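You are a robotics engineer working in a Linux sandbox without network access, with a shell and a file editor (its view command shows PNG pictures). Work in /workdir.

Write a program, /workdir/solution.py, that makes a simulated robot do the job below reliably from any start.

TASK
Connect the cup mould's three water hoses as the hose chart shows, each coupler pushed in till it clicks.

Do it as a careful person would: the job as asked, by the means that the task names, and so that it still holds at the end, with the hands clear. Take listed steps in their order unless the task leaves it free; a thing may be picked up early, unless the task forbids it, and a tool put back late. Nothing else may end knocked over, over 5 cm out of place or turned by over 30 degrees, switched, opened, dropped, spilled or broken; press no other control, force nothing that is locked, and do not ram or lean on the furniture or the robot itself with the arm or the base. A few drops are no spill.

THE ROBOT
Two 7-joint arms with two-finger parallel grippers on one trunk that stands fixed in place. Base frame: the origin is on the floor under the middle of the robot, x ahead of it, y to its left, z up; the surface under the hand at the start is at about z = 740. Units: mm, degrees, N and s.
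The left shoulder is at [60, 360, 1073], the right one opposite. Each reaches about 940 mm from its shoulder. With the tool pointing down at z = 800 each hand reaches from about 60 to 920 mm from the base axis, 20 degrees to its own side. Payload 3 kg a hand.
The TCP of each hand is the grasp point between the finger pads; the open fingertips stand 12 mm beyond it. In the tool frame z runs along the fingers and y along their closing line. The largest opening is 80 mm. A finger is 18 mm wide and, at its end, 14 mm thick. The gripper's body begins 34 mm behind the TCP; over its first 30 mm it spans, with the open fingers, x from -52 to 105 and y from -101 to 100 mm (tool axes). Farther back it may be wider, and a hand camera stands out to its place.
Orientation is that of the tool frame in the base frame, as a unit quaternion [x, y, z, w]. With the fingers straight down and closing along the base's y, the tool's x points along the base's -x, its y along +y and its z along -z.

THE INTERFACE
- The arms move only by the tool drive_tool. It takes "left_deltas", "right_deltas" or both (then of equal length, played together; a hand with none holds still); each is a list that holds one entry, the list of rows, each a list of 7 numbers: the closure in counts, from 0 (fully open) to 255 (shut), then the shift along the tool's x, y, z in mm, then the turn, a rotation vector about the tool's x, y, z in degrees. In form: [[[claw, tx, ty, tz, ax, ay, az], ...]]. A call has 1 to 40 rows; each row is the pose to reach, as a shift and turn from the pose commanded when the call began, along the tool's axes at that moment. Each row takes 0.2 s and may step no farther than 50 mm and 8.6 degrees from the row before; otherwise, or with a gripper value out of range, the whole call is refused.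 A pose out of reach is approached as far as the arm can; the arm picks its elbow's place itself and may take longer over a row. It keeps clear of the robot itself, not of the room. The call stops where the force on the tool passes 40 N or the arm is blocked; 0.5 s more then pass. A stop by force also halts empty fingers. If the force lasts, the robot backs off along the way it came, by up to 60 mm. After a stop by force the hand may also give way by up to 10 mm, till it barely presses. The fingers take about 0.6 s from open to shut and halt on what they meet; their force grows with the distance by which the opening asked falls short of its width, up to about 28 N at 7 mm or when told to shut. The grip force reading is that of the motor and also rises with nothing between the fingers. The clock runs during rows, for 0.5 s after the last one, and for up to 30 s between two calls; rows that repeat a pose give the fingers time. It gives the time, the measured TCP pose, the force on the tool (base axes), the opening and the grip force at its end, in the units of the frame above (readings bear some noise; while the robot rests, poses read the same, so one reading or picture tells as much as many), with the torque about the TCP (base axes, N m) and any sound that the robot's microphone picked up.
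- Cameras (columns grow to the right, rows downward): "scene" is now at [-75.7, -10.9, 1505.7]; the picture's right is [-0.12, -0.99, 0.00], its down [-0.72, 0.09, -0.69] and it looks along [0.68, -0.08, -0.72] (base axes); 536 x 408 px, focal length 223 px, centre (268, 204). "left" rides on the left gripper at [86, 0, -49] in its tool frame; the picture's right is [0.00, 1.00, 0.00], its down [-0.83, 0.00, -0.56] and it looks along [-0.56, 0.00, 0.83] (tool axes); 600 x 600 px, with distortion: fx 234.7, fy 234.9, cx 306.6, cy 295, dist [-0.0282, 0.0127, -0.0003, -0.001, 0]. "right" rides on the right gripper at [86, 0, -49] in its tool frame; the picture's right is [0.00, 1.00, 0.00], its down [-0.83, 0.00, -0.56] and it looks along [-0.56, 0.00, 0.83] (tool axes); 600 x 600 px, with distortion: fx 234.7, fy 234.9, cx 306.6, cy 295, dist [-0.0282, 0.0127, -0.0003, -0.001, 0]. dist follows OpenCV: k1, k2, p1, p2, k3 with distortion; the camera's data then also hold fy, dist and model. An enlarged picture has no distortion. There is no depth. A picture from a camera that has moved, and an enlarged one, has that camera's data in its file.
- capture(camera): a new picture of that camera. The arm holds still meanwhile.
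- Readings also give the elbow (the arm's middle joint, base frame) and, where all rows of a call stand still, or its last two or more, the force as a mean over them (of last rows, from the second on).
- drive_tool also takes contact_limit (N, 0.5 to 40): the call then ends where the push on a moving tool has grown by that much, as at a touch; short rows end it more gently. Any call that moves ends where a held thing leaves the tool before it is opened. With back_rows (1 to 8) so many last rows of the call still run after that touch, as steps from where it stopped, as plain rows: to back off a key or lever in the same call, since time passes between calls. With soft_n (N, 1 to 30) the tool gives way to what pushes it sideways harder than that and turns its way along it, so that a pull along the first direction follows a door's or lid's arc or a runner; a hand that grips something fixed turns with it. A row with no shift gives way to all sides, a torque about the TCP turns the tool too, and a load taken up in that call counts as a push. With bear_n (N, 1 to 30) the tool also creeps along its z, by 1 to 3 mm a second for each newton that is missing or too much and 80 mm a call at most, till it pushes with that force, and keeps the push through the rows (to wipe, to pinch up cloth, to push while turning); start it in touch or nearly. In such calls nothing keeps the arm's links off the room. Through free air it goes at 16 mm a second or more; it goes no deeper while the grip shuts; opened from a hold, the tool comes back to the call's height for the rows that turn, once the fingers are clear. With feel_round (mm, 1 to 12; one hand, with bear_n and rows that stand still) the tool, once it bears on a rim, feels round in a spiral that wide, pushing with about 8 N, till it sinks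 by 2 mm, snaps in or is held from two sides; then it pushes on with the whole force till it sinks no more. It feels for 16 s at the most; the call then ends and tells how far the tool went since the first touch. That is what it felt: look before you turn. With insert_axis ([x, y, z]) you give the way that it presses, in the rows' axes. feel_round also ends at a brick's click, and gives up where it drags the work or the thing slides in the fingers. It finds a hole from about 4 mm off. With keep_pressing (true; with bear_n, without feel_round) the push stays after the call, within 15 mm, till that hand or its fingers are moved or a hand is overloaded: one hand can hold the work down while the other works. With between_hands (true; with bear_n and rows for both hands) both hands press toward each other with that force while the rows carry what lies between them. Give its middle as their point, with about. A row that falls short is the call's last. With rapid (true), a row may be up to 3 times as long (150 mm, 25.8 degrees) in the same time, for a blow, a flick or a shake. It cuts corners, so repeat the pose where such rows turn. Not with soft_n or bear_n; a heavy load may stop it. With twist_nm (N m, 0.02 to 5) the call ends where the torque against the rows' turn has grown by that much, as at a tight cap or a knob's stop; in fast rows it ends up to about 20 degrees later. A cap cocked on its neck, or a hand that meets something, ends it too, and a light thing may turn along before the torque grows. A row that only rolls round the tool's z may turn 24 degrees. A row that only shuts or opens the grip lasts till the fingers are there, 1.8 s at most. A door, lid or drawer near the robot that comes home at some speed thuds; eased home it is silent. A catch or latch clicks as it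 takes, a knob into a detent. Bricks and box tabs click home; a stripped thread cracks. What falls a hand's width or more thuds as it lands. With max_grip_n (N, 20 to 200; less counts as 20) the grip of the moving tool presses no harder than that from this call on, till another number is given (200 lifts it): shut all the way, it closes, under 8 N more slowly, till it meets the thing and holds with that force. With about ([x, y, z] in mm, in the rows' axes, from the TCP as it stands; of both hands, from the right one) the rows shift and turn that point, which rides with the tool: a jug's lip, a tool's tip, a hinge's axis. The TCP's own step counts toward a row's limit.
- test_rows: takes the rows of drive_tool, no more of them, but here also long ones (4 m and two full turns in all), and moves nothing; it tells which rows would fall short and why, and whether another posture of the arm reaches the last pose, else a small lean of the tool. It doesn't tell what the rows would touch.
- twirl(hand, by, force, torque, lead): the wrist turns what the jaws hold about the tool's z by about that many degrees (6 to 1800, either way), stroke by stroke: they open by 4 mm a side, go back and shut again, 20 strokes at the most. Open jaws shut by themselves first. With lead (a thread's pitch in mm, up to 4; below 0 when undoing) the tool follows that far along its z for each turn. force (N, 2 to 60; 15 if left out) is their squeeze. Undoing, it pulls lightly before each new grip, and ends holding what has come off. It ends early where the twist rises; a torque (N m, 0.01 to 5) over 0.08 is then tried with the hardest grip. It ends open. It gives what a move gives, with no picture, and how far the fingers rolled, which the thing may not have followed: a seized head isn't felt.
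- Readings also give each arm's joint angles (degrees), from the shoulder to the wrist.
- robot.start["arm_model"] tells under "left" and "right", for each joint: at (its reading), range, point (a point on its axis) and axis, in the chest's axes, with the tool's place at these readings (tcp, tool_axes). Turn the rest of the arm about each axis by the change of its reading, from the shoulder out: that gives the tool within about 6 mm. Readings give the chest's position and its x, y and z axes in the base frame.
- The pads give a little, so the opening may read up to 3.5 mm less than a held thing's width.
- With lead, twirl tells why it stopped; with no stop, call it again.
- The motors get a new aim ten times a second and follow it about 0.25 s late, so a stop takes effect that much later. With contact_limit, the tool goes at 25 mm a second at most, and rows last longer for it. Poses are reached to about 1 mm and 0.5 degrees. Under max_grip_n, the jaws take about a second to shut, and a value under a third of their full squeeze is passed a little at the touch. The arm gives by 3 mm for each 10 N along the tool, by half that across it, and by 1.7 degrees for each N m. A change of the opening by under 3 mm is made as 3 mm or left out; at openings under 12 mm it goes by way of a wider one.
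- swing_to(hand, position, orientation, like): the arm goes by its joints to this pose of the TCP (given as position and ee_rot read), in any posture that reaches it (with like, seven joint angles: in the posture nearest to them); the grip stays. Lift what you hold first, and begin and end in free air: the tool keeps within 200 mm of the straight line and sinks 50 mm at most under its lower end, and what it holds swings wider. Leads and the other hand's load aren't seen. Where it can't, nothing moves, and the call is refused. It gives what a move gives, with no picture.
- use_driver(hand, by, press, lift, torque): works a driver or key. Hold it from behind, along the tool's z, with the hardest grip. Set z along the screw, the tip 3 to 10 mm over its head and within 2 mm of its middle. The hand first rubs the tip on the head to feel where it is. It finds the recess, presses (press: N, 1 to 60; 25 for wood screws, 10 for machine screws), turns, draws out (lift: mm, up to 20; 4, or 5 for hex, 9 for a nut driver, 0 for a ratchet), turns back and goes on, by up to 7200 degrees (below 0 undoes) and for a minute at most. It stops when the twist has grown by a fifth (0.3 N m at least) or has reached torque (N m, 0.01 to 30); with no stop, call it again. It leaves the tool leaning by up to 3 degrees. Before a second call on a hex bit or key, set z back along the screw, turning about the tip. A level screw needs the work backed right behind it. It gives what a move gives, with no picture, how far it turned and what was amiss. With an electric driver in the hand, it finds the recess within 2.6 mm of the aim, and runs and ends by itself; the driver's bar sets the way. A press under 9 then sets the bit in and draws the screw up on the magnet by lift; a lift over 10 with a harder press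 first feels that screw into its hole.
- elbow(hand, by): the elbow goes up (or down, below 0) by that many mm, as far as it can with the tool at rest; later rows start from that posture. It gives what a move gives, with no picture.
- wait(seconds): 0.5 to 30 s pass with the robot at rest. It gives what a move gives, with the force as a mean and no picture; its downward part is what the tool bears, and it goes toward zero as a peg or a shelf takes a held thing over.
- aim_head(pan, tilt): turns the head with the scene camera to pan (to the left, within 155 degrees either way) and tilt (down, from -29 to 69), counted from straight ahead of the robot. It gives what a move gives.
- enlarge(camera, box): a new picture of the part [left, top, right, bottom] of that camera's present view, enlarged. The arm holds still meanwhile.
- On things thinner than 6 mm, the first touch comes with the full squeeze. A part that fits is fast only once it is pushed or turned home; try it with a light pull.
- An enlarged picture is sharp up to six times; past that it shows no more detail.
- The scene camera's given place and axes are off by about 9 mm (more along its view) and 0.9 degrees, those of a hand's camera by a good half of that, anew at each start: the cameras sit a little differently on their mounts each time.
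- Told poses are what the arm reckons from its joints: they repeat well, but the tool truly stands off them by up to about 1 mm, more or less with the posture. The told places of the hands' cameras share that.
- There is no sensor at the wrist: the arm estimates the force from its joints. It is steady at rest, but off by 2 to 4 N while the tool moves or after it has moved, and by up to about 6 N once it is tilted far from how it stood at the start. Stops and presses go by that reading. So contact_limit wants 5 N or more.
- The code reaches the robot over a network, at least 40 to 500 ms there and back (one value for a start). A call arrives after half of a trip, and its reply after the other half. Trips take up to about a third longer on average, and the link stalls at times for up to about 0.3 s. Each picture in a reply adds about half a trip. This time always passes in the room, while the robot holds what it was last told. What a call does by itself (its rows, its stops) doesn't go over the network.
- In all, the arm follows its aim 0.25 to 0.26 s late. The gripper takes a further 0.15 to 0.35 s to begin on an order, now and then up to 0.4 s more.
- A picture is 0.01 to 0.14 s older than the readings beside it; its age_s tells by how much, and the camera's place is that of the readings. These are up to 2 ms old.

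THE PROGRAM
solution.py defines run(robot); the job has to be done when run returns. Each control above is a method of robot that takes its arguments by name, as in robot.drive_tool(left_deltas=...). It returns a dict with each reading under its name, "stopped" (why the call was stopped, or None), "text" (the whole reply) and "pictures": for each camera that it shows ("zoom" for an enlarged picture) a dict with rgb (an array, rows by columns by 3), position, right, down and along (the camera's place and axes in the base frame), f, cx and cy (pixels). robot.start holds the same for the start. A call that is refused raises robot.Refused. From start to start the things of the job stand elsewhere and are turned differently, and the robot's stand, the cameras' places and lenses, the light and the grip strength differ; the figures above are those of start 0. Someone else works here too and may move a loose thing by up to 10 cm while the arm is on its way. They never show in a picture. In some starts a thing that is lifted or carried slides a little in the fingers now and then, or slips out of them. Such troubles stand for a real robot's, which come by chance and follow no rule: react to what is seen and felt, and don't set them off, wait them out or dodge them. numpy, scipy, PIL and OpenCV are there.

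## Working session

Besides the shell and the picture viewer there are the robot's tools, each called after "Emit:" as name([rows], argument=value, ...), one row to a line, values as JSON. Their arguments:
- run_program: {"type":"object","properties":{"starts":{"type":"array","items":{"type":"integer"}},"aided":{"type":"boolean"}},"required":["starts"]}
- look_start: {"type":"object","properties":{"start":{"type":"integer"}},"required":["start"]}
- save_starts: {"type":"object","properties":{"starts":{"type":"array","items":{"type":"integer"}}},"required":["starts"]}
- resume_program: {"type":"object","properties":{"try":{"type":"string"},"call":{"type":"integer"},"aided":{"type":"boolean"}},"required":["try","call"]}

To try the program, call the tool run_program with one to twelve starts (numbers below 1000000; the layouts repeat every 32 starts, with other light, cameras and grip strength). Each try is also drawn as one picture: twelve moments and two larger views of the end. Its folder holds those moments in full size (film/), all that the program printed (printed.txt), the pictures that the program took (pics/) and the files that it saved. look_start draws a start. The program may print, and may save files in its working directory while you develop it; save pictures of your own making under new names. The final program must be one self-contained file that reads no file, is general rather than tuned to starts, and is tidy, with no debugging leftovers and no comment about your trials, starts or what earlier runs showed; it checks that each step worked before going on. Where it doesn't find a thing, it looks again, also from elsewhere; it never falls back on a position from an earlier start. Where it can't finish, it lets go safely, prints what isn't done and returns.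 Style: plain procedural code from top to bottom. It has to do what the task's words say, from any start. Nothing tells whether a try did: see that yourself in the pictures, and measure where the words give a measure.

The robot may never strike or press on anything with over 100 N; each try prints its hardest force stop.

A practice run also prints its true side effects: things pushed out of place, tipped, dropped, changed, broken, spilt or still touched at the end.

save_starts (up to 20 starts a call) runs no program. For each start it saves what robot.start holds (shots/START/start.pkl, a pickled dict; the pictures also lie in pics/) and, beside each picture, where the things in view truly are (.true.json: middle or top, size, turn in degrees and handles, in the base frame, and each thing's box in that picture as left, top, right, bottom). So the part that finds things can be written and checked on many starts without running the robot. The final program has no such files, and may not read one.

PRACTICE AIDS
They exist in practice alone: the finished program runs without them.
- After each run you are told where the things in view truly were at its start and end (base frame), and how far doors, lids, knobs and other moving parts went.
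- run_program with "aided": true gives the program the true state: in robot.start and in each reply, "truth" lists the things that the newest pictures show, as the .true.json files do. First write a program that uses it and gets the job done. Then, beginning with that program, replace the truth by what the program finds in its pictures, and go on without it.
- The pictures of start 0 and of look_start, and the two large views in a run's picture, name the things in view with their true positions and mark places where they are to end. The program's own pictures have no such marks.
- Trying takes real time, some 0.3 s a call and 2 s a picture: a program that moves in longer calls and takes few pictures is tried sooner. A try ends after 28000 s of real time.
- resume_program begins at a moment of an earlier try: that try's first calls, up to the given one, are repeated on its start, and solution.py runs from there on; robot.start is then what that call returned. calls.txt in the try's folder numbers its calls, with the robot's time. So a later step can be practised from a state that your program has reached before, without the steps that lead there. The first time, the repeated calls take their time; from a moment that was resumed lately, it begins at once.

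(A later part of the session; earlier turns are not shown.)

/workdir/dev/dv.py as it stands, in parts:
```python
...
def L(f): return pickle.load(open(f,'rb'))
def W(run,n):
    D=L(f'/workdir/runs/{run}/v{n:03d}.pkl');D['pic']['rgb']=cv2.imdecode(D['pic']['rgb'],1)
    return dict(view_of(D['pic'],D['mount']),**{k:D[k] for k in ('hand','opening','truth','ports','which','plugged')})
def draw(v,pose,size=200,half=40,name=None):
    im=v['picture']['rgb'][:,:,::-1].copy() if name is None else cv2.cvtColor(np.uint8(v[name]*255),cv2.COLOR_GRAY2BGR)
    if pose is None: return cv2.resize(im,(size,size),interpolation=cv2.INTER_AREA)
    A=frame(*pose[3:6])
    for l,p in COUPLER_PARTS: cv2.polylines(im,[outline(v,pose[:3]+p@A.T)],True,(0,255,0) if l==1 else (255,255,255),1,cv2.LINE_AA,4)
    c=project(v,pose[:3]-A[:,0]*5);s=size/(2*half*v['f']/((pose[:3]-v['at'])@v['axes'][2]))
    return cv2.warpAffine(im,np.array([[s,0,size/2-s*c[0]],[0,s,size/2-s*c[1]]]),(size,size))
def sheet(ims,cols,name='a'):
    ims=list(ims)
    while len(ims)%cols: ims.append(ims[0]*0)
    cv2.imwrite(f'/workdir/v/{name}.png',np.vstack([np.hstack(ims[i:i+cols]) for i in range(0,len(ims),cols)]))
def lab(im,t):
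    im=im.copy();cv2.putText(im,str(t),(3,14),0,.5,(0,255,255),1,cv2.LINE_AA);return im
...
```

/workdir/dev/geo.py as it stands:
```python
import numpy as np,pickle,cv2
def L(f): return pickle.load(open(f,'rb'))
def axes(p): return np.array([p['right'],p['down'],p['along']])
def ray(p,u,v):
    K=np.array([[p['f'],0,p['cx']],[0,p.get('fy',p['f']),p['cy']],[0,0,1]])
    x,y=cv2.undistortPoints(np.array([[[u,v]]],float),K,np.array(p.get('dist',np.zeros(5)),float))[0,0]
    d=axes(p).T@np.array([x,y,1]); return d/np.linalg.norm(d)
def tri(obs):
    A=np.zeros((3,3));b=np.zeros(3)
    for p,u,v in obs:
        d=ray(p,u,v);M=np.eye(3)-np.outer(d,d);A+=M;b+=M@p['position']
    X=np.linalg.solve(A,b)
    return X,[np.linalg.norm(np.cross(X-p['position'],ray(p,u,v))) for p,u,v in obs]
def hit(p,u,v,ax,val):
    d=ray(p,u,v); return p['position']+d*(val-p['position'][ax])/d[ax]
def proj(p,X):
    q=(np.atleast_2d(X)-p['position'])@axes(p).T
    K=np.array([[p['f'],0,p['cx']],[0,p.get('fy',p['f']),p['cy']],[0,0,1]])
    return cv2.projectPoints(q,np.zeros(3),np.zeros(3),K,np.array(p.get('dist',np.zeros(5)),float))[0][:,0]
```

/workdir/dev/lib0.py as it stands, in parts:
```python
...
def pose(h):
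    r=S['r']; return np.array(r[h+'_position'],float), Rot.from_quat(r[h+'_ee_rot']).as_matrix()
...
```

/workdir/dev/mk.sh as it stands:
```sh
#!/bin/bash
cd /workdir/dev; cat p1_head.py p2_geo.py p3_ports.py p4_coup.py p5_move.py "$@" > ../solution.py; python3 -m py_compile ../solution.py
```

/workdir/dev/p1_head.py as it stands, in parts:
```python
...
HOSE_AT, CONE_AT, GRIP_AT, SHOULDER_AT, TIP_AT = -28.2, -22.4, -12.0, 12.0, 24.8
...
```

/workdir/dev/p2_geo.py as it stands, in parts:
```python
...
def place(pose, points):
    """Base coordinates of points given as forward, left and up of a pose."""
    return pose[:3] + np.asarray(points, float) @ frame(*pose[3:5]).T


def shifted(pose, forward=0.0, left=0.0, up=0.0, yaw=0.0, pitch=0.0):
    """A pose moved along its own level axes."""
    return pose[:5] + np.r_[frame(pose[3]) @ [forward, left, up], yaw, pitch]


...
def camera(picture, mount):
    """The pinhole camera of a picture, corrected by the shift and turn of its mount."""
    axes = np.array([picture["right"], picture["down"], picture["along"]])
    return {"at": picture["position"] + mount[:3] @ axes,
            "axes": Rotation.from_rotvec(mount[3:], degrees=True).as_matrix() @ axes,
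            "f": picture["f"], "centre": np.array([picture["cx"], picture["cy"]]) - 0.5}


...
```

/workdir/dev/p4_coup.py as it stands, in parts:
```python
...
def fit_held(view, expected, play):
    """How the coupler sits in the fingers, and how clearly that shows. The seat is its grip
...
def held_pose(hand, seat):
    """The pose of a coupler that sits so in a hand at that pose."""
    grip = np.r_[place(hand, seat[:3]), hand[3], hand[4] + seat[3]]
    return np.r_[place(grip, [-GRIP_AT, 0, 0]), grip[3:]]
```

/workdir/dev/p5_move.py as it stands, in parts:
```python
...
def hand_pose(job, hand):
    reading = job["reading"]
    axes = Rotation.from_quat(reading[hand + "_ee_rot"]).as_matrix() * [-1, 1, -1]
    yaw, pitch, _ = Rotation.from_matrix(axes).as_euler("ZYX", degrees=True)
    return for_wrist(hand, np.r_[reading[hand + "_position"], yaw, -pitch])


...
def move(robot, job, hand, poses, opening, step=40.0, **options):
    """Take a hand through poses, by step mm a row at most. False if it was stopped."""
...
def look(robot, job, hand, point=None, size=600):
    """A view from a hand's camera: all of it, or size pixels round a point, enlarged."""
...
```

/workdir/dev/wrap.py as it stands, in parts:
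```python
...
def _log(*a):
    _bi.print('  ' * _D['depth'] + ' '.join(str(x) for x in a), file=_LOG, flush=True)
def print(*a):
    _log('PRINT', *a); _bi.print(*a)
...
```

View /workdir/runs/009_start11/film.png

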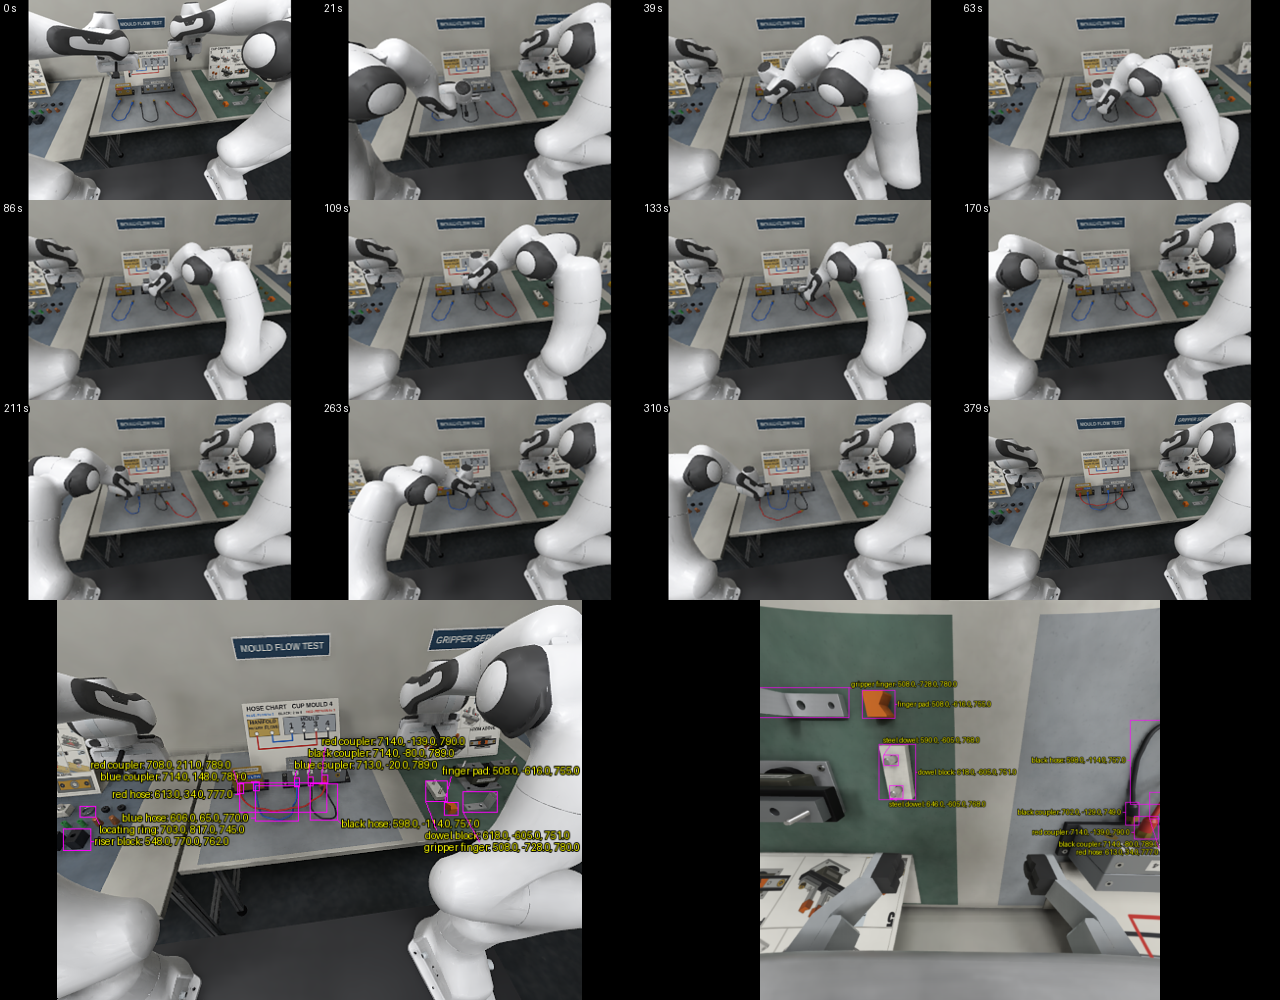

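```bash
cd /workdir; cat > dev/lg.sh <<'E'
#!/bin/bash
sed -E "s/'stops so far[^']*',? ?//; s/\[\]//; s/ j \[[-0-9,]*\]//; s/the force on the tool //; s/; the commanded pose.*//; s/\(the readings are from after the stop\)//; s/\.,/,/g; s/\.\]/]/g" /workdir/runs/$1/log.txt
E
chmod +x dev/lg.sh; for s in 11 10 4; do echo == $s; dev/lg.sh 009_start$s | grep -E "snap|heard|fit_held|'contact_limit': 26|passed|reach" | cut -c1-170; done
```

```text
== 11
= fit_held view39 [0,0,-5.5,-15] 9 -> ([-1.2,0.1,-4.9,-15.2] 1.67) err [-0.1,-0.4,0.3] tilt 90
= fit_held view41 [-1.2,0.1,-4.9,-15.2] 3 -> ([-1.8,0,-5.5,-15.2] 1.20) err [-0.5,-0.8,1.1] tilt 90
= fit_held view44 [-1.8,0,-5.5,-15.2] 3 -> ([-1.8,0,-3,-25] 1.06) err [-1.4,-0.1,1.2] tilt 90
#57 t=87.9 r n=1 c=255 [703.6,-80,795.2,0.3,14.9] F [-9.9,1,0.1] op 16.7  ['heard: snap']
= fit_held view64 [-1.8,0,-5.5,-15.2] 3 -> ([-1.2,0.1,-3,-24.8] 1.03) err [0.9,0.1,1.1] tilt 92
#82 t=119.4 r n=4 c=159 [712.6,-110.8,852.1,22.3,1.1] F [1.7,0.6,-0.2] op 30.1  ['stopped in row 3 (right hand): passed its limit at 40 N 
#84 t=121.8 r n=3 c=159 [712,-114.3,850.4,23.1,9.7] F [0.7,1.8,2.1] op 29.4  ['stopped in row 3 (right hand): passed its limit at 43 N 
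= fit_held view88 [0,0,-5.5,-15] 9 -> ([1,0.4,-0.3,-23.8] 0.66) err [-24.5,-39.2,22] tilt 92
= fit_held view90 [1,0.4,-0.3,-23.8] 3 -> ([2,0.2,1.1,-22.2] 0.67) err [-14.4,-82.2,41.9] tilt 92
= fit_held view93 [2,0.2,1.1,-22.2] 3 -> ([2,0.3,3.3,-20.5] 0.81) err [4.1,-81.8,42.4] tilt 92
#94 t=142.2 r n=29 c=255 [714.2,-200.4,788.5,-0.3,22.4] F [1.5,0.2,0.6] op 0.0 {'contact_limit': 26} 
= fit_held view95 [2,0.2,1.1,-22.2] 3 -> ([1.8,0.7,4,-20.5] 0.81) err [32.8,-81.7,43.2] tilt 92
= fit_held view120 [0,0,-5.5,-15] 9 -> ([-1.4,-0.6,-4.5,-15] 1.45) err [-0.7,-0.1,0.7] tilt 90
= fit_held view122 [-1.4,-0.6,-4.5,-15] 3 -> ([-2.2,-0.4,-4.7,-15] 1.46) err [-1.2,-0.8,1.3] tilt 91
= fit_held view125 [-2.2,-0.4,-4.7,-15] 3 -> ([-2,-0.4,-4.5,-15] 1.37) err [-1.2,-0.9,1] tilt 91
#139 t=203.1 l n=1 c=255 [704.3,147.7,794.7,0.2,14.8] F [-12.2,2.8,-0.5] op 16.7  ['heard: snap']
= fit_held view145 [-2.2,-0.4,-4.7,-15] 3 -> ([-3.2,-0.7,-4,-12.5] 1.30) err [-0.6,-0.8,1.4] tilt 92
= fit_held view169 [0,0,-5.5,-15] 9 -> ([1.2,-0.8,-4,-15.4] 1.61) err [0,-0.6,0.2] tilt 90
= fit_held view171 [1.2,-0.8,-4,-15.4] 3 -> ([-0.2,-0.3,-4.1,-15.4] 1.40) err [-0.2,-1.1,1.3] tilt 90
= fit_held view174 [-0.2,-0.3,-4.1,-15.4] 3 -> ([-0.8,-0.7,-3.4,-15.5] 1.24) err [-1.7,-0.5,1.2] tilt 90
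#175 t=257.0 l n=29 c=255 [705,-20.1,793.5,-0.1,15.1] F [-0.6,0.3,-2.5] op 17.1 {'contact_limit': 26} ['heard: snap', "stopped in row 28 (left hand): changed by as much a
= fit_held view176 [-0.2,-0.3,-4.1,-15.4] 3 -> ([-2.6,-0.4,-2.5,-14] 1.23) err [-0.4,-0.5,1.6] tilt 91
heard: snap
['stopped', 'text', 't', 'left_position', 'left_ee_rot', 'left_force', 'left_torque', 'left_opening', 'left_grasp_force', 'left_joint angles', 'left_elbow', 'right_positi
= fit_held view194 [0,0,-5.5,-15] 9 -> ([-3.2,-0.5,-10.5,-14.8] 1.27) err [-1.1,-1,0.8] tilt 90
= fit_held view196 [-3.2,-0.5,-10.5,-14.8] 3 -> ([-3,-0.7,-10.7,-15.1] 1.24) err [-0.9,-1.1,1.3] tilt 90
= fit_held view199 [-3,-0.7,-10.7,-15.1] 3 -> ([-3,-0.8,-10.3,-15] 1.05) err [-1.6,-1.5,1.6] tilt 91
= fit_held view216 [-3,-0.7,-10.7,-15.1] 3 -> ([-4.2,-0.4,-10.1,-9.4] 1.13) err [-1.1,-0.7,1.4] tilt 95
= fit_held view241 [0,0,-5.5,-15] 9 -> ([-0.6,0.6,-5.9,-15.1] 1.46) err [0.6,0.7,0.7] tilt 90
= fit_held view243 [-0.6,0.6,-5.9,-15.1] 3 -> ([-0.8,-0.2,-5.9,-15] 1.33) err [-0.1,-0.1,0.6] tilt 90
= fit_held view246 [-0.8,-0.2,-5.9,-15] 3 -> ([-0.8,-0.1,-6,-15.2] 1.18) err [-0,-0.1,0.6] tilt 90
#247 t=365.6 r n=29 c=255 [704.8,-139.8,795.2,0,14.5] F [-0.8,-0.3,0.7] op 16.7 {'contact_limit': 26} ['heard: snap', "stopped in row 28 (right hand): changed by as much 
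= fit_held view248 [-0.8,-0.2,-5.9,-15] 3 -> ([-2.2,-0.1,-5.2,-12.8] 1.11) err [0.5,0.1,0.9] tilt 92
heard: snap
['stopped', 'text', 't', 'left_position', 'left_ee_rot', 'left_force', 'left_torque', 'left_opening', 'left_grasp_force', 'left_joint angles', 'left_elbow', 'right_positi
== 10
= fit_held view59 [0,0,-5.5,-15] 9 -> ([-0.4,0.1,-5.9,-15.1] 1.50) err [-1.9,-0.4,-0.2] tilt 90
= fit_held view61 [-0.4,0.1,-5.9,-15.1] 3 -> ([-0.4,0.2,-5.5,-15.1] 1.36) err [-1.3,-0.5,-0.1] tilt 90
= fit_held view64 [-0.4,0.2,-5.5,-15.1] 3 -> ([-0.4,0.1,-5.3,-15.2] 1.27) err [-2,-0.1,0.4] tilt 90
#77 t=125.7 r n=1 c=255 [700.4,-80.3,794,-0.2,14.6] F [-11.6,-1,1.6] op 16.6  ['heard: snap']
= fit_held view85 [-0.4,0.2,-5.5,-15.1] 3 -> ([-2.8,-0.3,-4.1,-13.5] 1.01) err [-0.7,-0.3,-0.6] tilt 91
#103 t=161.2 r n=4 c=159 [704,-62.9,851.9,38.1,0.8] F [-2.1,0.9,1.5] op 46.7  ['stopped in row 3 (right hand): passed its limit at 40 N 
= fit_held view109 [0,0,-5.5,-15] 9 -> ([1.6,0.7,-0.2,-25.1] 0.78) err [-34.9,-4.3,75.7] tilt 91
= fit_held view111 [1.6,0.7,-0.2,-25.1] 3 -> ([2.6,1,2.5,-3.2] 0.51) err [79.1,-35.6,46.8] tilt 90
= fit_held view114 [2.6,1,2.5,-3.2] 3 -> ([1.4,2,10.7,-25] 0.77) err [98.2,-33.6,40.6] tilt 90
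#115 t=183.2 r n=29 c=255 [685.7,-200.4,780.9,-0.1,11.5] F [-0.1,1.5,0.7] op 0.0 {'contact_limit': 26} ["stopped in row 11 (right hand): changed by as much as was asked
= fit_held view116 [2.6,1,2.5,-3.2] 3 -> ([2,2,9.9,-25.8] 0.70) err [100.9,-33.4,39.4] tilt 90
= fit_held view141 [0,0,-5.5,-15] 9 -> ([-0.4,0.1,-4.9,-14.9] 1.66) err [-1.2,0,0.5] tilt 90
= fit_held view143 [-0.4,0.1,-4.9,-14.9] 3 -> ([-0.4,0,-4.8,-14.9] 1.57) err [-1.8,0.5,0.8] tilt 90
= fit_held view146 [-0.4,0,-4.8,-14.9] 3 -> ([-0.4,-0.1,-4.2,-14.8] 1.42) err [-1.8,0.1,0.7] tilt 90
#159 t=247.7 l n=1 c=255 [701.1,148,794.9,-0,14.7] F [-9.6,1.1,0.2] op 16.6  ['heard: snap']
= fit_held view167 [-0.4,0,-4.8,-14.9] 3 -> ([-3.2,0,-3.2,-14.1] 1.31) err [-1.4,-0.1,0.8] tilt 90
= fit_held view192 [0,0,-5.5,-15] 9 -> ([0.6,0.2,-4.7,-14.5] 1.53) err [-1.2,0.7,0.1] tilt 91
= fit_held view194 [0.6,0.2,-4.7,-14.5] 3 -> ([0.2,-0.1,-4.8,-14.5] 1.46) err [-2,0.1,0] tilt 90
= fit_held view197 [0.2,-0.1,-4.8,-14.5] 3 -> ([0.2,0.5,-4.8,-14.4] 1.33) err [-1.9,-0.2,-0.4] tilt 90
#198 t=310.8 r n=29 c=255 [700.8,-20.2,794.3,0.1,14] F [-1.4,1.7,-0.3] op 16.8 {'contact_limit': 26} ['heard: snap', "stopped in row 25 (right hand): changed by as much a
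= fit_held view199 [0.2,-0.1,-4.8,-14.5] 3 -> ([0.4,0.4,-4.6,-13.9] 1.33) err [-1.2,0.2,-0.1] tilt 90
heard: snap
['stopped', 'text', 't', 'left_position', 'left_ee_rot', 'left_force', 'left_torque', 'left_opening', 'left_grasp_force', 'left_joint angles', 'left_elbow', 'right_positi
= fit_held view218 [0,0,-5.5,-15] 9 -> ([-2.4,-0.4,-12.5,-12.9] 1.17) err [-1.4,-0.3,0.5] tilt 92
= fit_held view220 [-2.4,-0.4,-12.5,-12.9] 3 -> ([-3.2,0,-12,-12.9] 1.20) err [-0.9,0.1,1] tilt 91
= fit_held view223 [-3.2,0,-12,-12.9] 3 -> ([-3.2,0.2,-11.8,-12.6] 1.04) err [-1.2,0.8,0.9] tilt 90
#236 t=373.8 l n=1 c=255 [703,212.2,802.3,-0.1,12] F [-10.1,-3.2,-0.2] op 16.3  ['heard: snap']
= fit_held view243 [-3.2,0,-12,-12.9] 3 -> ([-3.6,0.3,-12.2,-10.5] 1.06) err [0.6,0.2,0.1] tilt 91
= fit_held view268 [0,0,-5.5,-15] 9 -> ([-1,0.6,-4.7,-15.4] 1.57) err [-0,0.2,0.4] tilt 90
= fit_held view270 [-1,0.6,-4.7,-15.4] 3 -> ([-1.4,0.1,-4.7,-15.2] 1.44) err [-1.1,-0.5,-0.2] tilt 90
= fit_held view273 [-1.4,0.1,-4.7,-15.2] 3 -> ([-1.2,0.3,-4.7,-15.2] 1.30) err [-1.4,-0.1,0.1] tilt 90
#274 t=439.6 r n=29 c=255 [704.4,-140.2,793.9,-0.2,14.8] F [-1.9,1.9,-2.7] op 16.8 {'contact_limit': 26} ['heard: snap', "stopped in row 28 (right hand): changed by as mu
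= fit_held view275 [-1.4,0.1,-4.7,-15.2] 3 -> ([-3.2,-0,-3.7,-14.2] 1.21) err [-1.2,-0.3,-0.4] tilt 91
heard: snap
['stopped', 'text', 't', 'left_position', 'left_ee_rot', 'left_force', 'left_torque', 'left_opening', 'left_grasp_force', 'left_joint angles', 'left_elbow', 'right_positi
#283 t=450.3 r n=1 c=255 [693.7,-140.2,795,-0.1,15.6] F [-1.1,1.9,-2.4] op 16.8  ['heard: pop']
== 4
= fit_held view39 [0,0,-5.5,-15] 9 -> ([4.4,-0.4,-7.3,-13.8] 1.37) err [4.1,-1.6,-0.9] tilt 91
= fit_held view41 [4.4,-0.4,-7.3,-13.8] 3 -> ([3.4,0.4,-7.2,-13.9] 1.12) err [3.2,0.5,-0.6] tilt 90
= fit_held view44 [3.4,0.4,-7.2,-13.9] 3 -> ([3.6,0.6,-4.5,-26.9] 1.03) err [2.4,0.5,0.1] tilt 90
#59 t=78.1 l n=1 c=255 [702.4,20.3,794.6,-0.1,13.4] F [-8.9,1.2,-1.5] op 16.8  ['heard: snap']
= fit_held view65 [3.4,0.4,-7.2,-13.9] 3 -> ([3,-0,-4.1,-26.9] 1.07) err [5.3,0.4,-1.2] tilt 91
#86 t=111.0 r n=6 c=159 [658.9,-34.2,754.7,4.9,14.8] F [1.2,-0.8,0.1] op 30.2 {'contact_limit': 8} ['stopped in row 6 (right hand): passed its limit at 40 N 
= fit_held view89 [0,0,-5.5,-15] 9 -> ([1.8,-0.2,-4.9,-12.4] 1.25) err [0.3,-0.8,1] tilt 92
= fit_held view91 [1.8,-0.2,-4.9,-12.4] 3 -> ([0.8,-0.8,-5.3,-13.4] 1.11) err [-0.4,-0.4,-0] tilt 90
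= fit_held view94 [0.8,-0.8,-5.3,-13.4] 3 -> ([1,-0.7,-5.2,-13.1] 1.01) err [-0.9,-1.1,-0.3] tilt 91
#95 t=128.0 r n=29 c=255 [705.3,-100.1,794.2,0,12.9] F [-1.5,1.7,-2.7] op 16.8 {'contact_limit': 26} ['heard: snap', "stopped in row 29 (right hand): changed by as much a
= fit_held view96 [0.8,-0.8,-5.3,-13.4] 3 -> ([-0.4,-0.9,-1.6,-27.6] 1.05) err [1.4,-1,-0.1] tilt 91
heard: snap
['stopped', 'text', 't', 'left_position', 'left_ee_rot', 'left_force', 'left_torque', 'left_opening', 'left_grasp_force', 'left_joint angles', 'left_elbow', 'right_positi
= fit_held view116 [0,0,-5.5,-15] 9 -> ([-0.6,0,-4.7,-14.8] 1.53) err [-1.6,0.5,0.4] tilt 91
= fit_held view118 [-0.6,0,-4.7,-14.8] 3 -> ([-1.2,0.6,-4.1,-14.9] 1.53) err [-1.2,0.3,0.6] tilt 90
= fit_held view121 [-1.2,0.6,-4.1,-14.9] 3 -> ([-1.2,0.4,-4.1,-14.9] 1.45) err [-1.6,0.1,0.5] tilt 90
= fit_held view139 [-1.2,0.6,-4.1,-14.9] 3 -> ([-3.6,0,-3.3,-9.5] 1.26) err [-1.9,0.2,1] tilt 95
= fit_held view166 [0,0,-5.5,-15] 9 -> ([1,-0.1,-5,-15.2] 1.28) err [-0.1,0.2,0.1] tilt 90
#167 t=213.1 l n=22 c=255 [597.7,96.7,823.6,4,16.1] F [1.3,0.6,-0.6] op 16.8  ['heard: pop', 'stopped in row 10 (left hand): passed its limit at 46 N 
= fit_held view168 [1,-0.1,-5,-15.2] 3 -> ([0.4,-0.6,-5,-15] 1.48) err [-1,-0.1,0.1] tilt 91
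= fit_held view172 [0.4,-0.6,-5,-15] 3 -> ([-1,0.1,-4.3,-12.5] 1.06) err [-1.1,0.1,0.7] tilt 93
= fit_held view191 [0.4,-0.6,-5,-15] 3 -> ([-0.2,-0.1,-6.8,1.6] 1.04) err [3.4,0.2,-1] tilt 104
= fit_held view216 [0,0,-5.5,-15] 9 -> ([-0.2,-0.6,-4.5,-18] 1.46) err [-0.1,-0.1,-0.1] tilt 87
= fit_held view218 [-0.2,-0.6,-4.5,-18] 3 -> ([0,-0.2,-4.8,-17.8] 1.51) err [-0.7,-0.5,0.3] tilt 91
= fit_held view221 [0,-0.2,-4.8,-17.8] 3 -> ([0.2,-0.5,-4,-17.6] 1.31) err [-0.6,-1.2,0.8] tilt 90
#222 t=285.1 r n=29 c=255 [701.3,-40.2,794.9,0.1,16.2] F [-7.2,-1.6,-1] op 16.8 {'contact_limit': 26} ['heard: snap', "stopped in row 25 (right hand): changed by as much 
= fit_held view223 [0,-0.2,-4.8,-17.8] 3 -> ([-0.2,-0.4,-4.3,-16.9] 1.22) err [-0.2,-0.5,0.5] tilt 90
heard: snap
['stopped', 'text', 't', 'left_position', 'left_ee_rot', 'left_force', 'left_torque', 'left_opening', 'left_grasp_force', 'left_joint angles', 'left_elbow', 'right_positi
#228 t=290.1 r n=1 c=255 [693.3,-39.9,794.7,-0.2,16.4] F [-7.2,-0.5,0.6] op 16.8  ['heard: pop']
```

```bash
cd /workdir; f(){ dev/lg.sh $1 | awk -v a=$2 -v b=$3 '/^#/{n=substr($1,2)+0; if(n>=a&&n<=b)print}' | cut -c1-150 | sed 's/ n=1 c=255//'; echo; }; f 009_start11 198 215;  f 009_start10 274 284; f 009_start4 122 138; f 009_start4 95 106; f 009_start4 222 232; grep -h "^stopped in row 2[58]" runs/009_start10/log.txt | head -1; grep -c . runs/009_start4/log.txt; dev/lg.sh 009_start4 | awk '/#157 /,/#168 /' | head -12| cut -c1-330
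```

```text
#198 t=295.0 l [687.1,212.3,801.3,0.1,15.2] F [0.3,-1.6,-1.4] op 16.4  
#200 t=297.0 l [688.1,212.1,801,0.1,15.2] F [-0.2,-1.3,-1.9] op 16.4  
#201 t=298.0 l [690.1,211.9,802.1,0.1,15.2] F [-1.2,-0.8,-2.5] op 16.4  
#202 t=299.1 l [691.3,211.7,801.7,0.1,15.2] F [-0.6,0.1,-1.8] op 16.4  
#203 t=300.2 l [692.2,212,801.8,0.1,15.2] F [-2,-0.4,-1.4] op 16.4  
#204 t=301.2 l [693.5,211.9,801.8,0.1,15.1] F [-4.6,0.6,-0.7] op 16.4  
#205 t=302.3 l [694,212,801.8,0.1,15.1] F [-6.5,0.6,-0.2] op 16.4  
#206 t=303.4 l [696,212.1,801.6,0,15.1] F [-3.2,-1,-1.1] op 16.4  
#207 t=304.4 l [696.5,212.1,801.3,-0,15.1] F [-6.4,-0.9,-0.7] op 16.4  
#208 t=305.5 l [697.1,212.2,800.8,-0,14.9] F [-8.9,-0.4,-0.9] op 16.4  
#209 t=306.6 l [697.6,212.2,800.6,-0,14.8] F [-12.2,0.1,0.1] op 16.4  
#210 t=307.6 l [697.8,211.9,800.4,-0,14.7] F [-14.7,0.6,0.3] op 16.4  
#211 t=308.7 l [698.2,211.9,800,0.1,14.5] F [-16.3,0.6,-0.2] op 16.4  
#212 t=309.8 l [698.8,212,799.6,0.1,14.3] F [-20.6,1.5,0.6] op 16.4  
#213 t=310.8 l [699.6,211.8,799.5,0.1,14.3] F [-22,1.5,1.1] op 16.4  
#214 t=311.9 l [699.8,211.8,799.5,-0,14.1] F [-25.6,2.3,2.1] op 16.4  
#215 t=312.9 l [700.1,211.8,799.4,-0,14] F [-31.3,2,3.6] op 16.4  

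#274 t=439.6 r n=29 c=255 [704.4,-140.2,793.9,-0.2,14.8] F [-1.9,1.9,-2.7] op 16.8 {'contact_limit': 26} ['heard: snap', "stopped in row 28 (right han
#276 t=441.9 r [704.3,-140.4,793.8,-0.2,15.4] F [0.8,2.6,-4] op 16.8  
#277 t=443.0 r [704.3,-140.4,793.8,-0.2,15.5] F [4,2.8,-4.7] op 16.8  
#278 t=444.2 r [703.7,-140.5,794.1,-0.1,15.6] F [8,3.5,-4.8] op 16.8  
#279 t=445.3 r [702.4,-140.4,794.4,-0.1,15.6] F [8.5,3.3,-4.8] op 16.8  
#280 t=446.6 r [701,-140.5,794.7,-0.1,15.6] F [7.6,3.7,-4.6] op 16.8  
#281 t=447.9 r [698,-140.2,794.7,-0.1,15.6] F [2.1,2.5,-3.7] op 16.8  
#282 t=449.1 r [695.8,-140.5,794.7,-0.1,15.6] F [2.1,2.4,-3.3] op 16.8  
#283 t=450.3 r [693.7,-140.2,795,-0.1,15.6] F [-1.1,1.9,-2.4] op 16.8  ['heard: pop']
#284 t=451.5 r [692.2,-140.2,794.7,-0.1,15.6] F [-1.1,2.1,-1] op 16.8  

#122 t=164.7 l [688.1,248,794.9,0.5,14.6] F [-0.3,1.7,-0.8] op 16.8  
#123 t=165.6 l [689.9,248.2,794.9,0.5,14.6] F [0.1,1.4,-0.4] op 16.8  
#124 t=166.5 l [691,247.7,794.9,0.5,14.6] F [-0.5,3,-0.3] op 16.8  
#125 t=167.3 l [691.9,247.6,794.8,0.5,14.6] F [-1.6,1.6,0.3] op 16.8  
#126 t=168.2 l [692.7,247.7,794.7,0.3,14.5] F [-3,1.3,0.5] op 16.8  
#127 t=169.1 l [693.5,247.8,794.9,0.6,14.5] F [-4.8,1.2,0.4] op 16.8  
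#128 t=170.0 l [695.8,247.8,794.8,0.6,14.6] F [-3.9,2.4,0.9] op 16.8  
#129 t=170.9 l [696.1,247.9,794.8,0.5,14.5] F [-5.6,1.3,0.7] op 16.8  
#130 t=171.7 l [696.8,247.7,794.6,0.6,14.5] F [-8.5,3,1.3] op 16.8  
#131 t=172.6 l [697.6,247.6,793.8,0.5,14.3] F [-10.8,3.5,1.1] op 16.8  
#132 t=173.5 l [698.1,247.6,793.5,0.5,14.3] F [-16.4,1.7,2.7] op 16.8  
#133 t=174.4 l [698.6,247.8,793.4,0.5,14.4] F [-18.1,3.4,3.5] op 16.8  
#134 t=175.3 l [699.1,247.8,793.1,0.4,14.1] F [-21.3,2.7,4.3] op 16.8  
#135 t=176.2 l [700.4,247.9,792.6,0.5,14.1] F [-21.7,4.5,5.4] op 16.8  
#136 t=177.0 l [700.7,248,792.6,0.5,14] F [-23.5,2.1,5] op 16.8  
#137 t=177.9 l [701.1,248.1,792.4,0.5,13.9] F [-26.1,3.8,5.3] op 16.8  
#138 t=178.8 l [701.3,248.1,792.3,0.5,13.8] F [-29.9,3.9,6.4] op 16.8  

#95 t=128.0 r n=29 c=255 [705.3,-100.1,794.2,0,12.9] F [-1.5,1.7,-2.7] op 16.8 {'contact_limit': 26} ['heard: snap', "stopped in row 29 (right hand): 
#97 t=129.7 r [705.2,-100.1,794,0.1,13.2] F [3.3,2.5,-4.4] op 16.8  
#98 t=130.6 r [705.2,-100.1,794,0,13.3] F [6.5,2.1,-4.8] op 16.8  
#99 t=131.4 r [704.2,-100.1,794.1,0,13.4] F [8.7,2.4,-5.8] op 16.8  
#100 t=132.3 r [702.5,-100,793.6,0,13.4] F [9.2,1.6,-5.5] op 16.8  
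#101 t=134.2 r n=2 c=153 [702.5,-100,793.6,0,13.4] F [-1.5,-0.3,-1.6] op 31.9  
#102 t=136.1 r n=6 c=153 [659.8,-99.5,894.8,0,13.6] F [1.9,1.2,0.1] op 31.9  
#103 t=137.0 r n=1 c=153 [660.2,-99.8,930.1,0,13.4] F [1,-0.4,-0.8] op 31.9  
#104 t=139.3 swing r [619.4,-480.6,970,0.2,-10.2] 
#105 t=141.0 swing l [537.4,115.6,1040.1,-0.1,-14.9] 
#106 t=143.8 l n=2 c=0 [537.7,117.2,1040.2,-0.1,-15.1] F [-1.3,-0.3,-0.1] op 80.0  

#222 t=285.1 r n=29 c=255 [701.3,-40.2,794.9,0.1,16.2] F [-7.2,-1.6,-1] op 16.8 {'contact_limit': 26} ['heard: snap', "stopped in row 25 (right hand):
#224 t=286.6 r [700.6,-40.1,794.8,0.1,16.2] F [-3.4,-0.9,-2.1] op 16.8  
#225 t=287.5 r [699.8,-40.1,794.7,0.1,16.2] F [-2.1,-0.2,-2] op 16.8  
#226 t=288.4 r [696.6,-40.1,794.7,0,16.3] F [-5.9,-1.9,0] op 16.8  
#227 t=289.2 r [695.6,-39.9,794.8,-0.1,16.3] F [-5.3,-1.9,1.3] op 16.8  
#228 t=290.1 r [693.3,-39.9,794.7,-0.2,16.4] F [-7.2,-0.5,0.6] op 16.8  ['heard: pop']
#229 t=291.0 r [692,-39.8,794.9,-0.2,16.4] F [-4.2,0.7,0] op 16.8  
#230 t=291.9 r [691.1,-38.9,795.2,0.2,16.6] F [-4.1,2.8,1.1] op 16.8  
#231 t=292.8 r [689.6,-38.5,795.9,0.2,16.6] F [-2.6,1.6,0.7] op 16.8  
#232 t=293.6 r [688.6,-38.7,795.5,0.1,16.7] F [-2.3,1.4,1.3] op 16.8  

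stopped in row 25 (right hand): the force on the tool changed by as much as was asked; the commanded pose now lies on the row's line, as far along as the tool got
350
```

```bash
cd /workdir/dev; ./lg.sh 009_start4 | awk '/^#158 /,/^#170 /' | cut -c1-250; ./lg.sh 009_start4 | awk '/^#79 /,/^#88 /' | cut -c1-250;  ls ../runs/009_start4/*.pkl | sed 's/.*v//' | tr '\n' ' '; python3 - <<'E'
from dv import *
r='009_start4'
ns=sorted(int(f[-7:-4]) for f in glob.glob(f'/workdir/runs/{r}/v*.pkl'))
ns=[n for n in ns if n>=75 and n not in (91,94,116,118,121,172,216)]
sheet([lab(draw(W(r,n),None,300),n) for n in ns],5)
E
```

```text
#158 t=201.0 l n=7 c=0 [599.9,-44.9,867,4.1,-5] F [1.2,0.4,-1.6] op 80.0  
= find_couplers view159 (arr(8, 3)) -> ((red [570,-50.4,752,4,0,0] 3.37)) 
#160 t=202.7 l n=3 c=159 [557.3,-51.9,814,4.2,14.9] F [0.1,0.6,0.3] op 29.9  
= fit_coupler (view159 view161) red [570,-50.4,752,4,0,0] -> ([570.4,-50.8,749.3,7.9,0,4.1] -0.72) err [-0,1,0.3] tilt 90
#162 t=204.5 l n=1 c=159 [556.5,-52.9,775.6,7.6,15.2] F [-0.4,0.8,-0.3] op 29.9  
#163 t=206.4 l n=6 c=159 [558.3,-52.8,756.9,8.1,15] F [1.6,1.3,4.4] op 29.6 {'contact_limit': 8} 
#164 t=208.1 l n=2 c=255 [556.5,-52.3,754.2,7.7,14.9] F [0,0.9,0] op 16.8  
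#165 t=209.5 l n=4 c=255 [557.3,-52.6,809.7,8.3,14.9] F [0.8,0.8,-1.5] op 16.8  
= fit_held view166 [0,0,-5.5,-15] 9 -> ([1,-0.1,-5,-15.2] 1.28) err [-0.1,0.2,0.1] tilt 90
#167 t=213.1 l n=22 c=255 [597.7,96.7,823.6,4,16.1] F [1.3,0.6,-0.6] op 16.8  ['heard: pop', 'stopped in row 10 (left hand): passed its limit at 46 N 
= fit_held view168 [1,-0.1,-5,-15.2] 3 -> ([0.4,-0.6,-5,-15] 1.48) err [-1,-0.1,0.1] tilt 91
#169 t=219.2 l n=24 c=255 [641.8,203.6,809.9,1.7,15.7] F [-1.5,-0.5,-0.8] op 16.8  
#170 t=224.7 l n=24 c=255 [684.3,312.9,794.8,-0,15.2] F [1.2,1.1,-0.8] op 16.8  
#79 t=103.0 r n=2 c=0 [538.4,56,1041.3,0.1,-15.1] F [2.4,0.5,-0.1] op 80.0  
= find_couplers view80 (arr(8, 3)) -> ((red [622.4,-184.1,752,20,0,0] 3.53) (red [570.1,-45.2,752,12,0,0] 3.51) (blue [688,390.4,752,-4,0,0] 3.37) (blue [676,282.4,752,-4,0,0] 3.33) (black [676,-32.4,752,4,0,0] 3.30)) 
#81 t=105.6 r n=7 c=0 [706.6,-30.7,867.7,3.7,-5.3] F [-0.7,0.9,-0.3] op 80.0  
= find_couplers view82 (arr(8, 3)) -> ((black [676,-30.4,752,4,0,0] 3.48)) 
#83 t=107.3 r n=3 c=159 [663.1,-31.4,813.2,4.1,15.6] F [1.6,-0.9,0.5] op 30.4  
= fit_coupler (view82 view84) black [676,-30.4,752,4,0,0] -> ([673.1,-32.9,750.7,5,3.4,19] -1.02) err [-0.4,-1,0.6] tilt 92
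#85 t=108.9 r n=1 c=159 [659.8,-33.8,776.7,4.9,14.8] F [-1.3,-0.6,-1.8] op 30.4  
#86 t=111.0 r n=6 c=159 [658.9,-34.2,754.7,4.9,14.8] F [1.2,-0.8,0.1] op 30.2 {'contact_limit': 8} ['stopped in row 6 (right hand): passed its limit at 40 N 
#87 t=112.5 r n=2 c=255 [658.9,-34.3,754.7,4.9,14.8] F [2.2,-1.1,-1.2] op 16.8  
#88 t=114.0 r n=4 c=255 [659.8,-34.8,808.9,5.1,14.8] F [1.5,-0.1,-2.4] op 16.8  
005.pkl 007.pkl 009.pkl 011.pkl 013.pkl 017.pkl 019.pkl 021.pkl 023.pkl 025.pkl 030.pkl 032.pkl 034.pkl 039.pkl 041.pkl 044.pkl 065.pkl 080.pkl 082.pkl 084.pkl 089.pkl 091.pkl 094.pkl 096.pkl 107.pkl 109.pkl 111.pkl 116.pkl 118.pkl 121.pkl 139.pkl 154.pkl 157.pkl 159.pkl 161.pkl 166.pkl 168.pkl 172.pkl 191.pkl 207.pkl 209.pkl 211.pkl 216.pkl 218.pkl 221.pkl 223.pkl 236.pkl 
```

View /workdir/v/a.png

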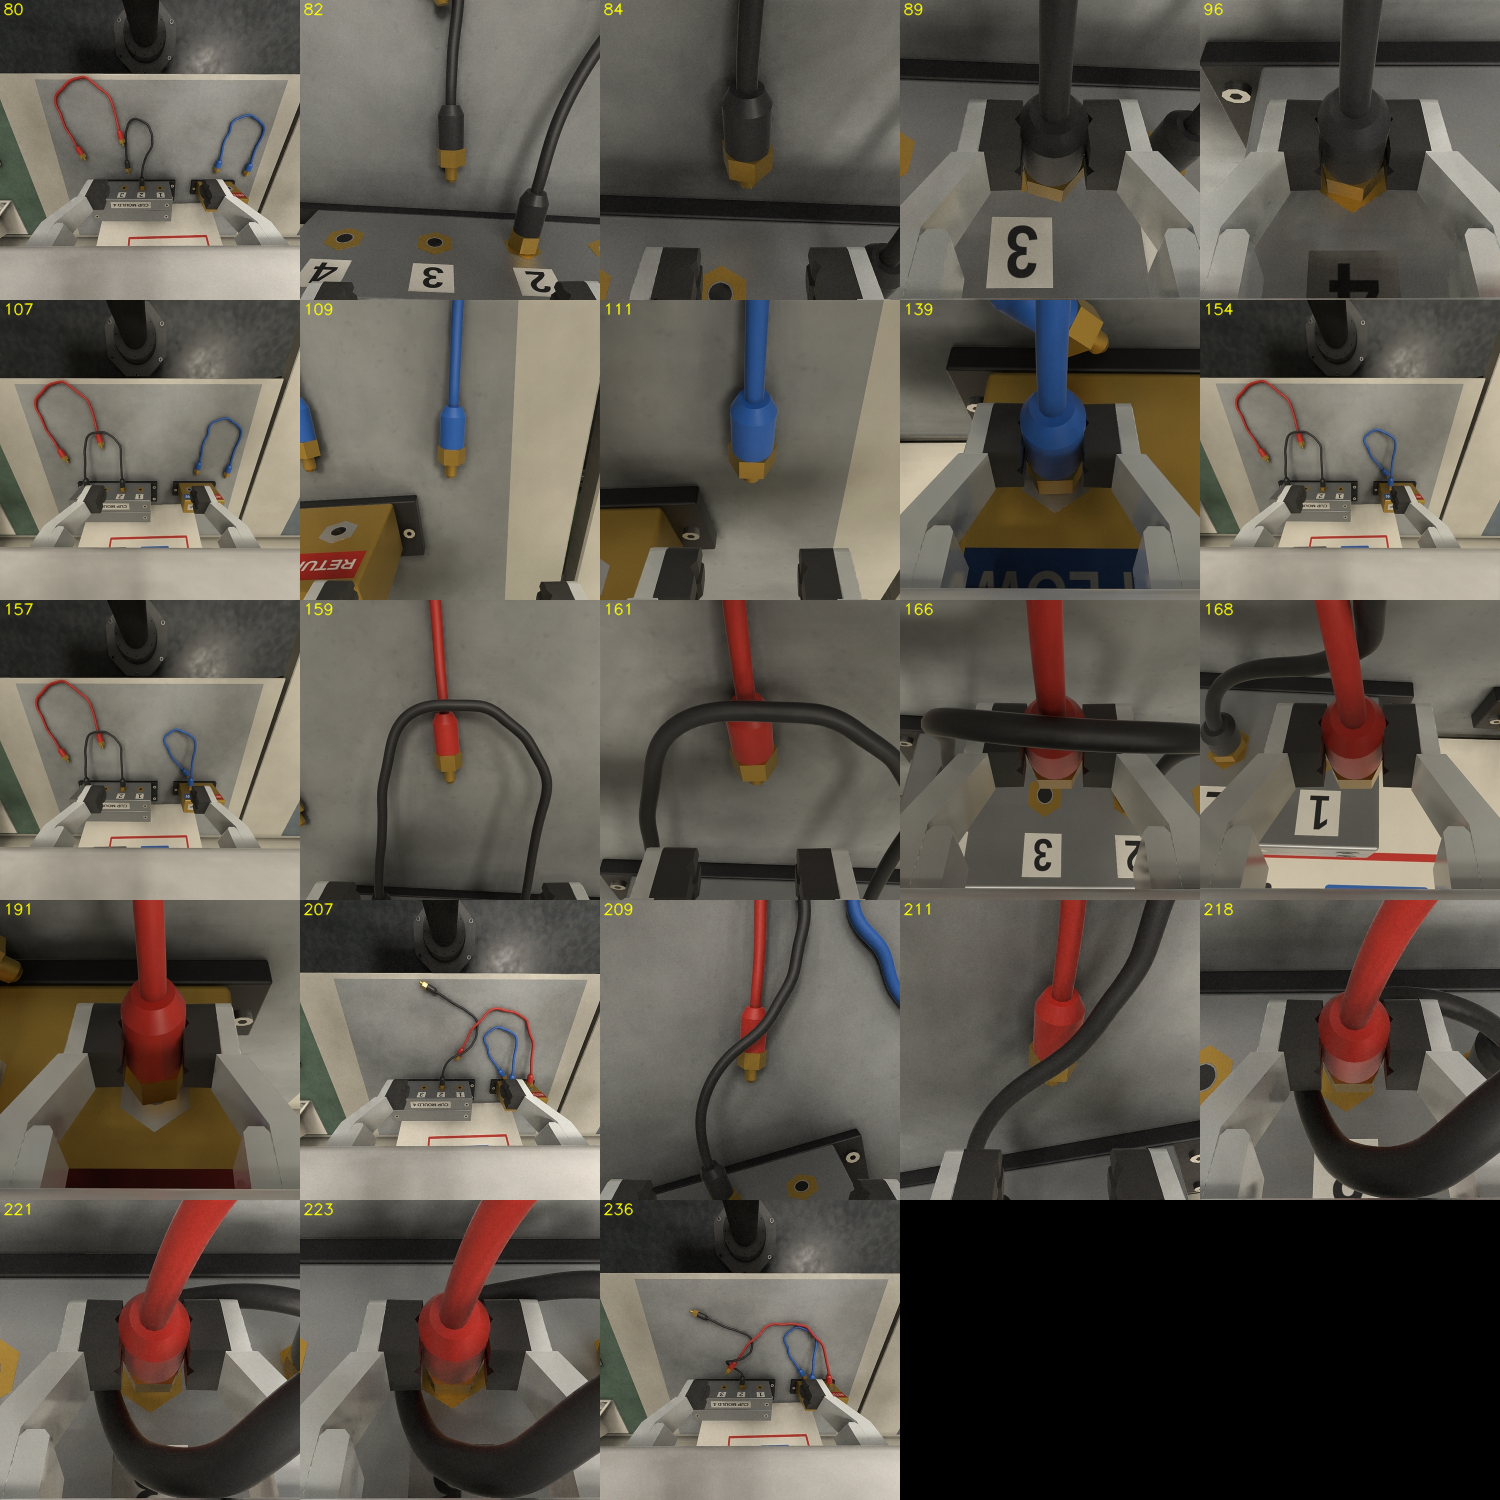

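```bash
cd /workdir/dev; cat lay.py; ls ../v; for s in 11 10; do ./lg.sh 009_start$s | grep -E "fit_coupler" | cut -c1-140; done
```

```text
from geo import *
import json
np.set_printoptions(precision=0,suppress=True)
def blobs(m,amin=4):
    n,l,s,c=cv2.connectedComponentsWithStats(m.astype(np.uint8)); return [(c[i],s[i,4]) for i in range(1,n) if s[i,4]>=amin]
out={}
for i in range(32):
    s=L(f'/workdir/shots/{i}/start.pkl'); res=[]
    for c,p in s['pictures'].items():
        im=p['rgb'].astype(np.float32)+8; R,G,B=im[...,0],im[...,1],im[...,2]
        red=(R>1.6*G); blue=(B>1.5*R); yel=(G>1.4*B)&(R>G)&(R<1.6*G)
        for cr,ar in blobs(red):
            for cb,ab in blobs(blue):
                a=hit(p,*cr,2,818);b=hit(p,*cb,2,818)
                if abs(np.linalg.norm(a-b)-64)<10 and a[1]-b[1]>50:
                    m=(a+b)/2
                    q=proj(p,[m+[0,0,-30],m+[0,0,-55],m+[0,20,-55],m+[0,-20,-55]]).round().astype(int)
                    if q.min()>=0 and q[:,0].max()<im.shape[1] and q[:,1].max()<im.shape[0] and yel[q[:,1],q[:,0]].mean()>0.7:
                        res.append((c,m[:2],round(np.degrees(np.arctan2(-(a-b)[0],(a-b)[1])))))
    print(i,*[f'{c} {m} {y}' for c,m,y in res])
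a.png
scene0.png
scene1.png
= fit_coupler (view32 view34) black [610,47.6,752,4,0,0] -> ([607.8,49.2,749.2,5.9,1.8,-0.7] -1.01) err [0.3,-0.9,0.2] tilt 90
= fit_coupler (view81 view83) black [692.7,-116.8,752,28,0,0] -> ([691.8,-118.8,754.8,22.5,0.6,18.6] -1.12) err [-1.6,-1.4,4.8] tilt 92
= fit_coupler (view113 view115) blue [670.4,216.1,752,-20,0,0] -> ([670.6,217.6,749.7,-19.1,1.1,-0] -1.04) err [0.2,-0.9,0.6] tilt 90
= fit_coupler (view162 view164) blue [694,63.6,752,4,0,0] -> ([691.4,62.4,750.1,2.7,1.4,10.6] -1.05) err [0.9,-0.6,0.1] tilt 90
= fit_coupler (view187 view189) red [594.4,-162.1,752,20,0,0] -> ([595.1,-162.1,749.5,23.8,0.9,-0.3] -1.06) err [-0.3,-0.7,0.5] tilt 90
= fit_coupler (view234 view236) red [512.5,-102.2,752,-76,0,0] -> ([511.9,-99,749.7,-73.2,1.1,-0.5] -1.08) err [0.4,-0.6,0.6] tilt 90
= fit_coupler (view52 view54) black [650.4,71.9,752,20,0,0] -> ([648,70.9,749.1,16.1,2.4,1] -0.93) err [-1.4,0.4,0.1] tilt 90
= fit_coupler (view102 view104) black [689.7,-72.2,752,44,0,0] -> ([678.8,-86,803,29.3,-29,81.5] -0.93) err [-36.3,-6.6,13.7] tilt 91
= fit_coupler (view134 view136) blue [582,198.4,752,-4,0,0] -> ([579.8,198.5,749.6,-5.8,0.6,1.9] -1.01) err [-0.7,-0.4,0.6] tilt 90
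= fit_coupler (view185 view187) blue [642.7,12.8,752,-28,0,0] -> ([641.3,12.5,749.9,-26.2,0.8,11.1] -0.97) err [-1,0.1,-0.1] tilt 91
= fit_coupler (view211 view213) red [597.1,-164.5,752,-36,0,0] -> ([596.4,-165.8,749.6,-34.4,1.4,4] -0.71) err [0.2,0.1,0.5] tilt 90
= fit_coupler (view261 view263) red [524.5,-102.2,752,-76,0,0] -> ([524.6,-99.6,749.7,-71.5,0.2,0.9] -1.05) err [0.1,-0.2,0.7] tilt 90
```

```bash
cd /workdir/dev; cat > state.py <<'E'
import sys
from dv import *
run=sys.argv[1]; out={'mounts':{},'ports':{},'eyes':{}}
for f in sorted(glob.glob(f'/workdir/runs/{run}/v*.pkl')):
    D=L(f); h=D['which']
    if D['ports']: out['mounts'][h]=D['mount']; out['ports'][h]=D['ports']
    if h not in out['eyes']: out['eyes'][h]=D
for h,D in out['eyes'].items(): out['eyes'][h]=dict(camera(D['pic'],out['mounts'][h]),hand=D['hand'])
np.set_printoptions(precision=5)
print('from numpy import array\n_STATE='+repr(out))
E
python3 state.py 009_start11 > st.py; cat > x2.py <<'E'

def run(robot):
    job = dict(_STATE, reading=robot.start); hand='left'; port=job['ports'][hand]['FLOW']
    seat=np.array([-2,-.4,-4.7,-15])
    def aim(seat,back,dy=0,dz=0,dp=0):
        pitch=np.clip(-seat[3]+dp,9,35); h=np.r_[0,0,0,port[3],pitch]
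        return np.r_[place(port,[-back,dy,dz])-place(held_pose(h,seat),[TIP_AT,0,0]),h[3:]]
    T=[(0,dz,0) for dz in (0,1,-1,2,-2,3,-3)]+[(dy,0,0) for dy in (1,-1,2,-2,3,-3)]+[(0,0,dp) for dp in (3,-3,6,-6,10)]+[(0,0,0)]*2
    for t in T:
        seat,m=fit_held(look(robot, job, hand, hand_pose(job,hand)[:3], 200),seat,6)
        move(robot, job, hand, [aim(seat,4,*t)]*3, 0, 5)
        move(robot, job, hand, [aim(seat,-20,*t)]*2, 0, 1.5, contact_limit=28)
        r=job['reading']; res='snap' if 'snap' in r['text'] else 'NO'; f=r[hand+'_force']; p=hand_pose(job,hand)-aim(seat,-12.8,*t)
        if res=='NO':
            for k,(dy,dz) in enumerate(((0,2),(0,-2),(2,0),(-2,0),(0,4),(0,-4))):
                move(robot, job, hand, [shifted(aim(seat,-14,*t),0,dy,dz),shifted(aim(seat,-16,*t),0,dy,dz)], 0, 1.5, contact_limit=28)
                if 'snap' in job['reading']['text']: res+=f' wiggle{k}'; break
        _log('RES',t,res,f,p,seat)
        move(robot, job, hand, [aim(seat,2,*t)], 0, 2)
        move(robot, job, hand, [aim(seat,25)], 0, 6)
E
./mk.sh st.py x2.py wrap.py
```

```text
(no output)
```

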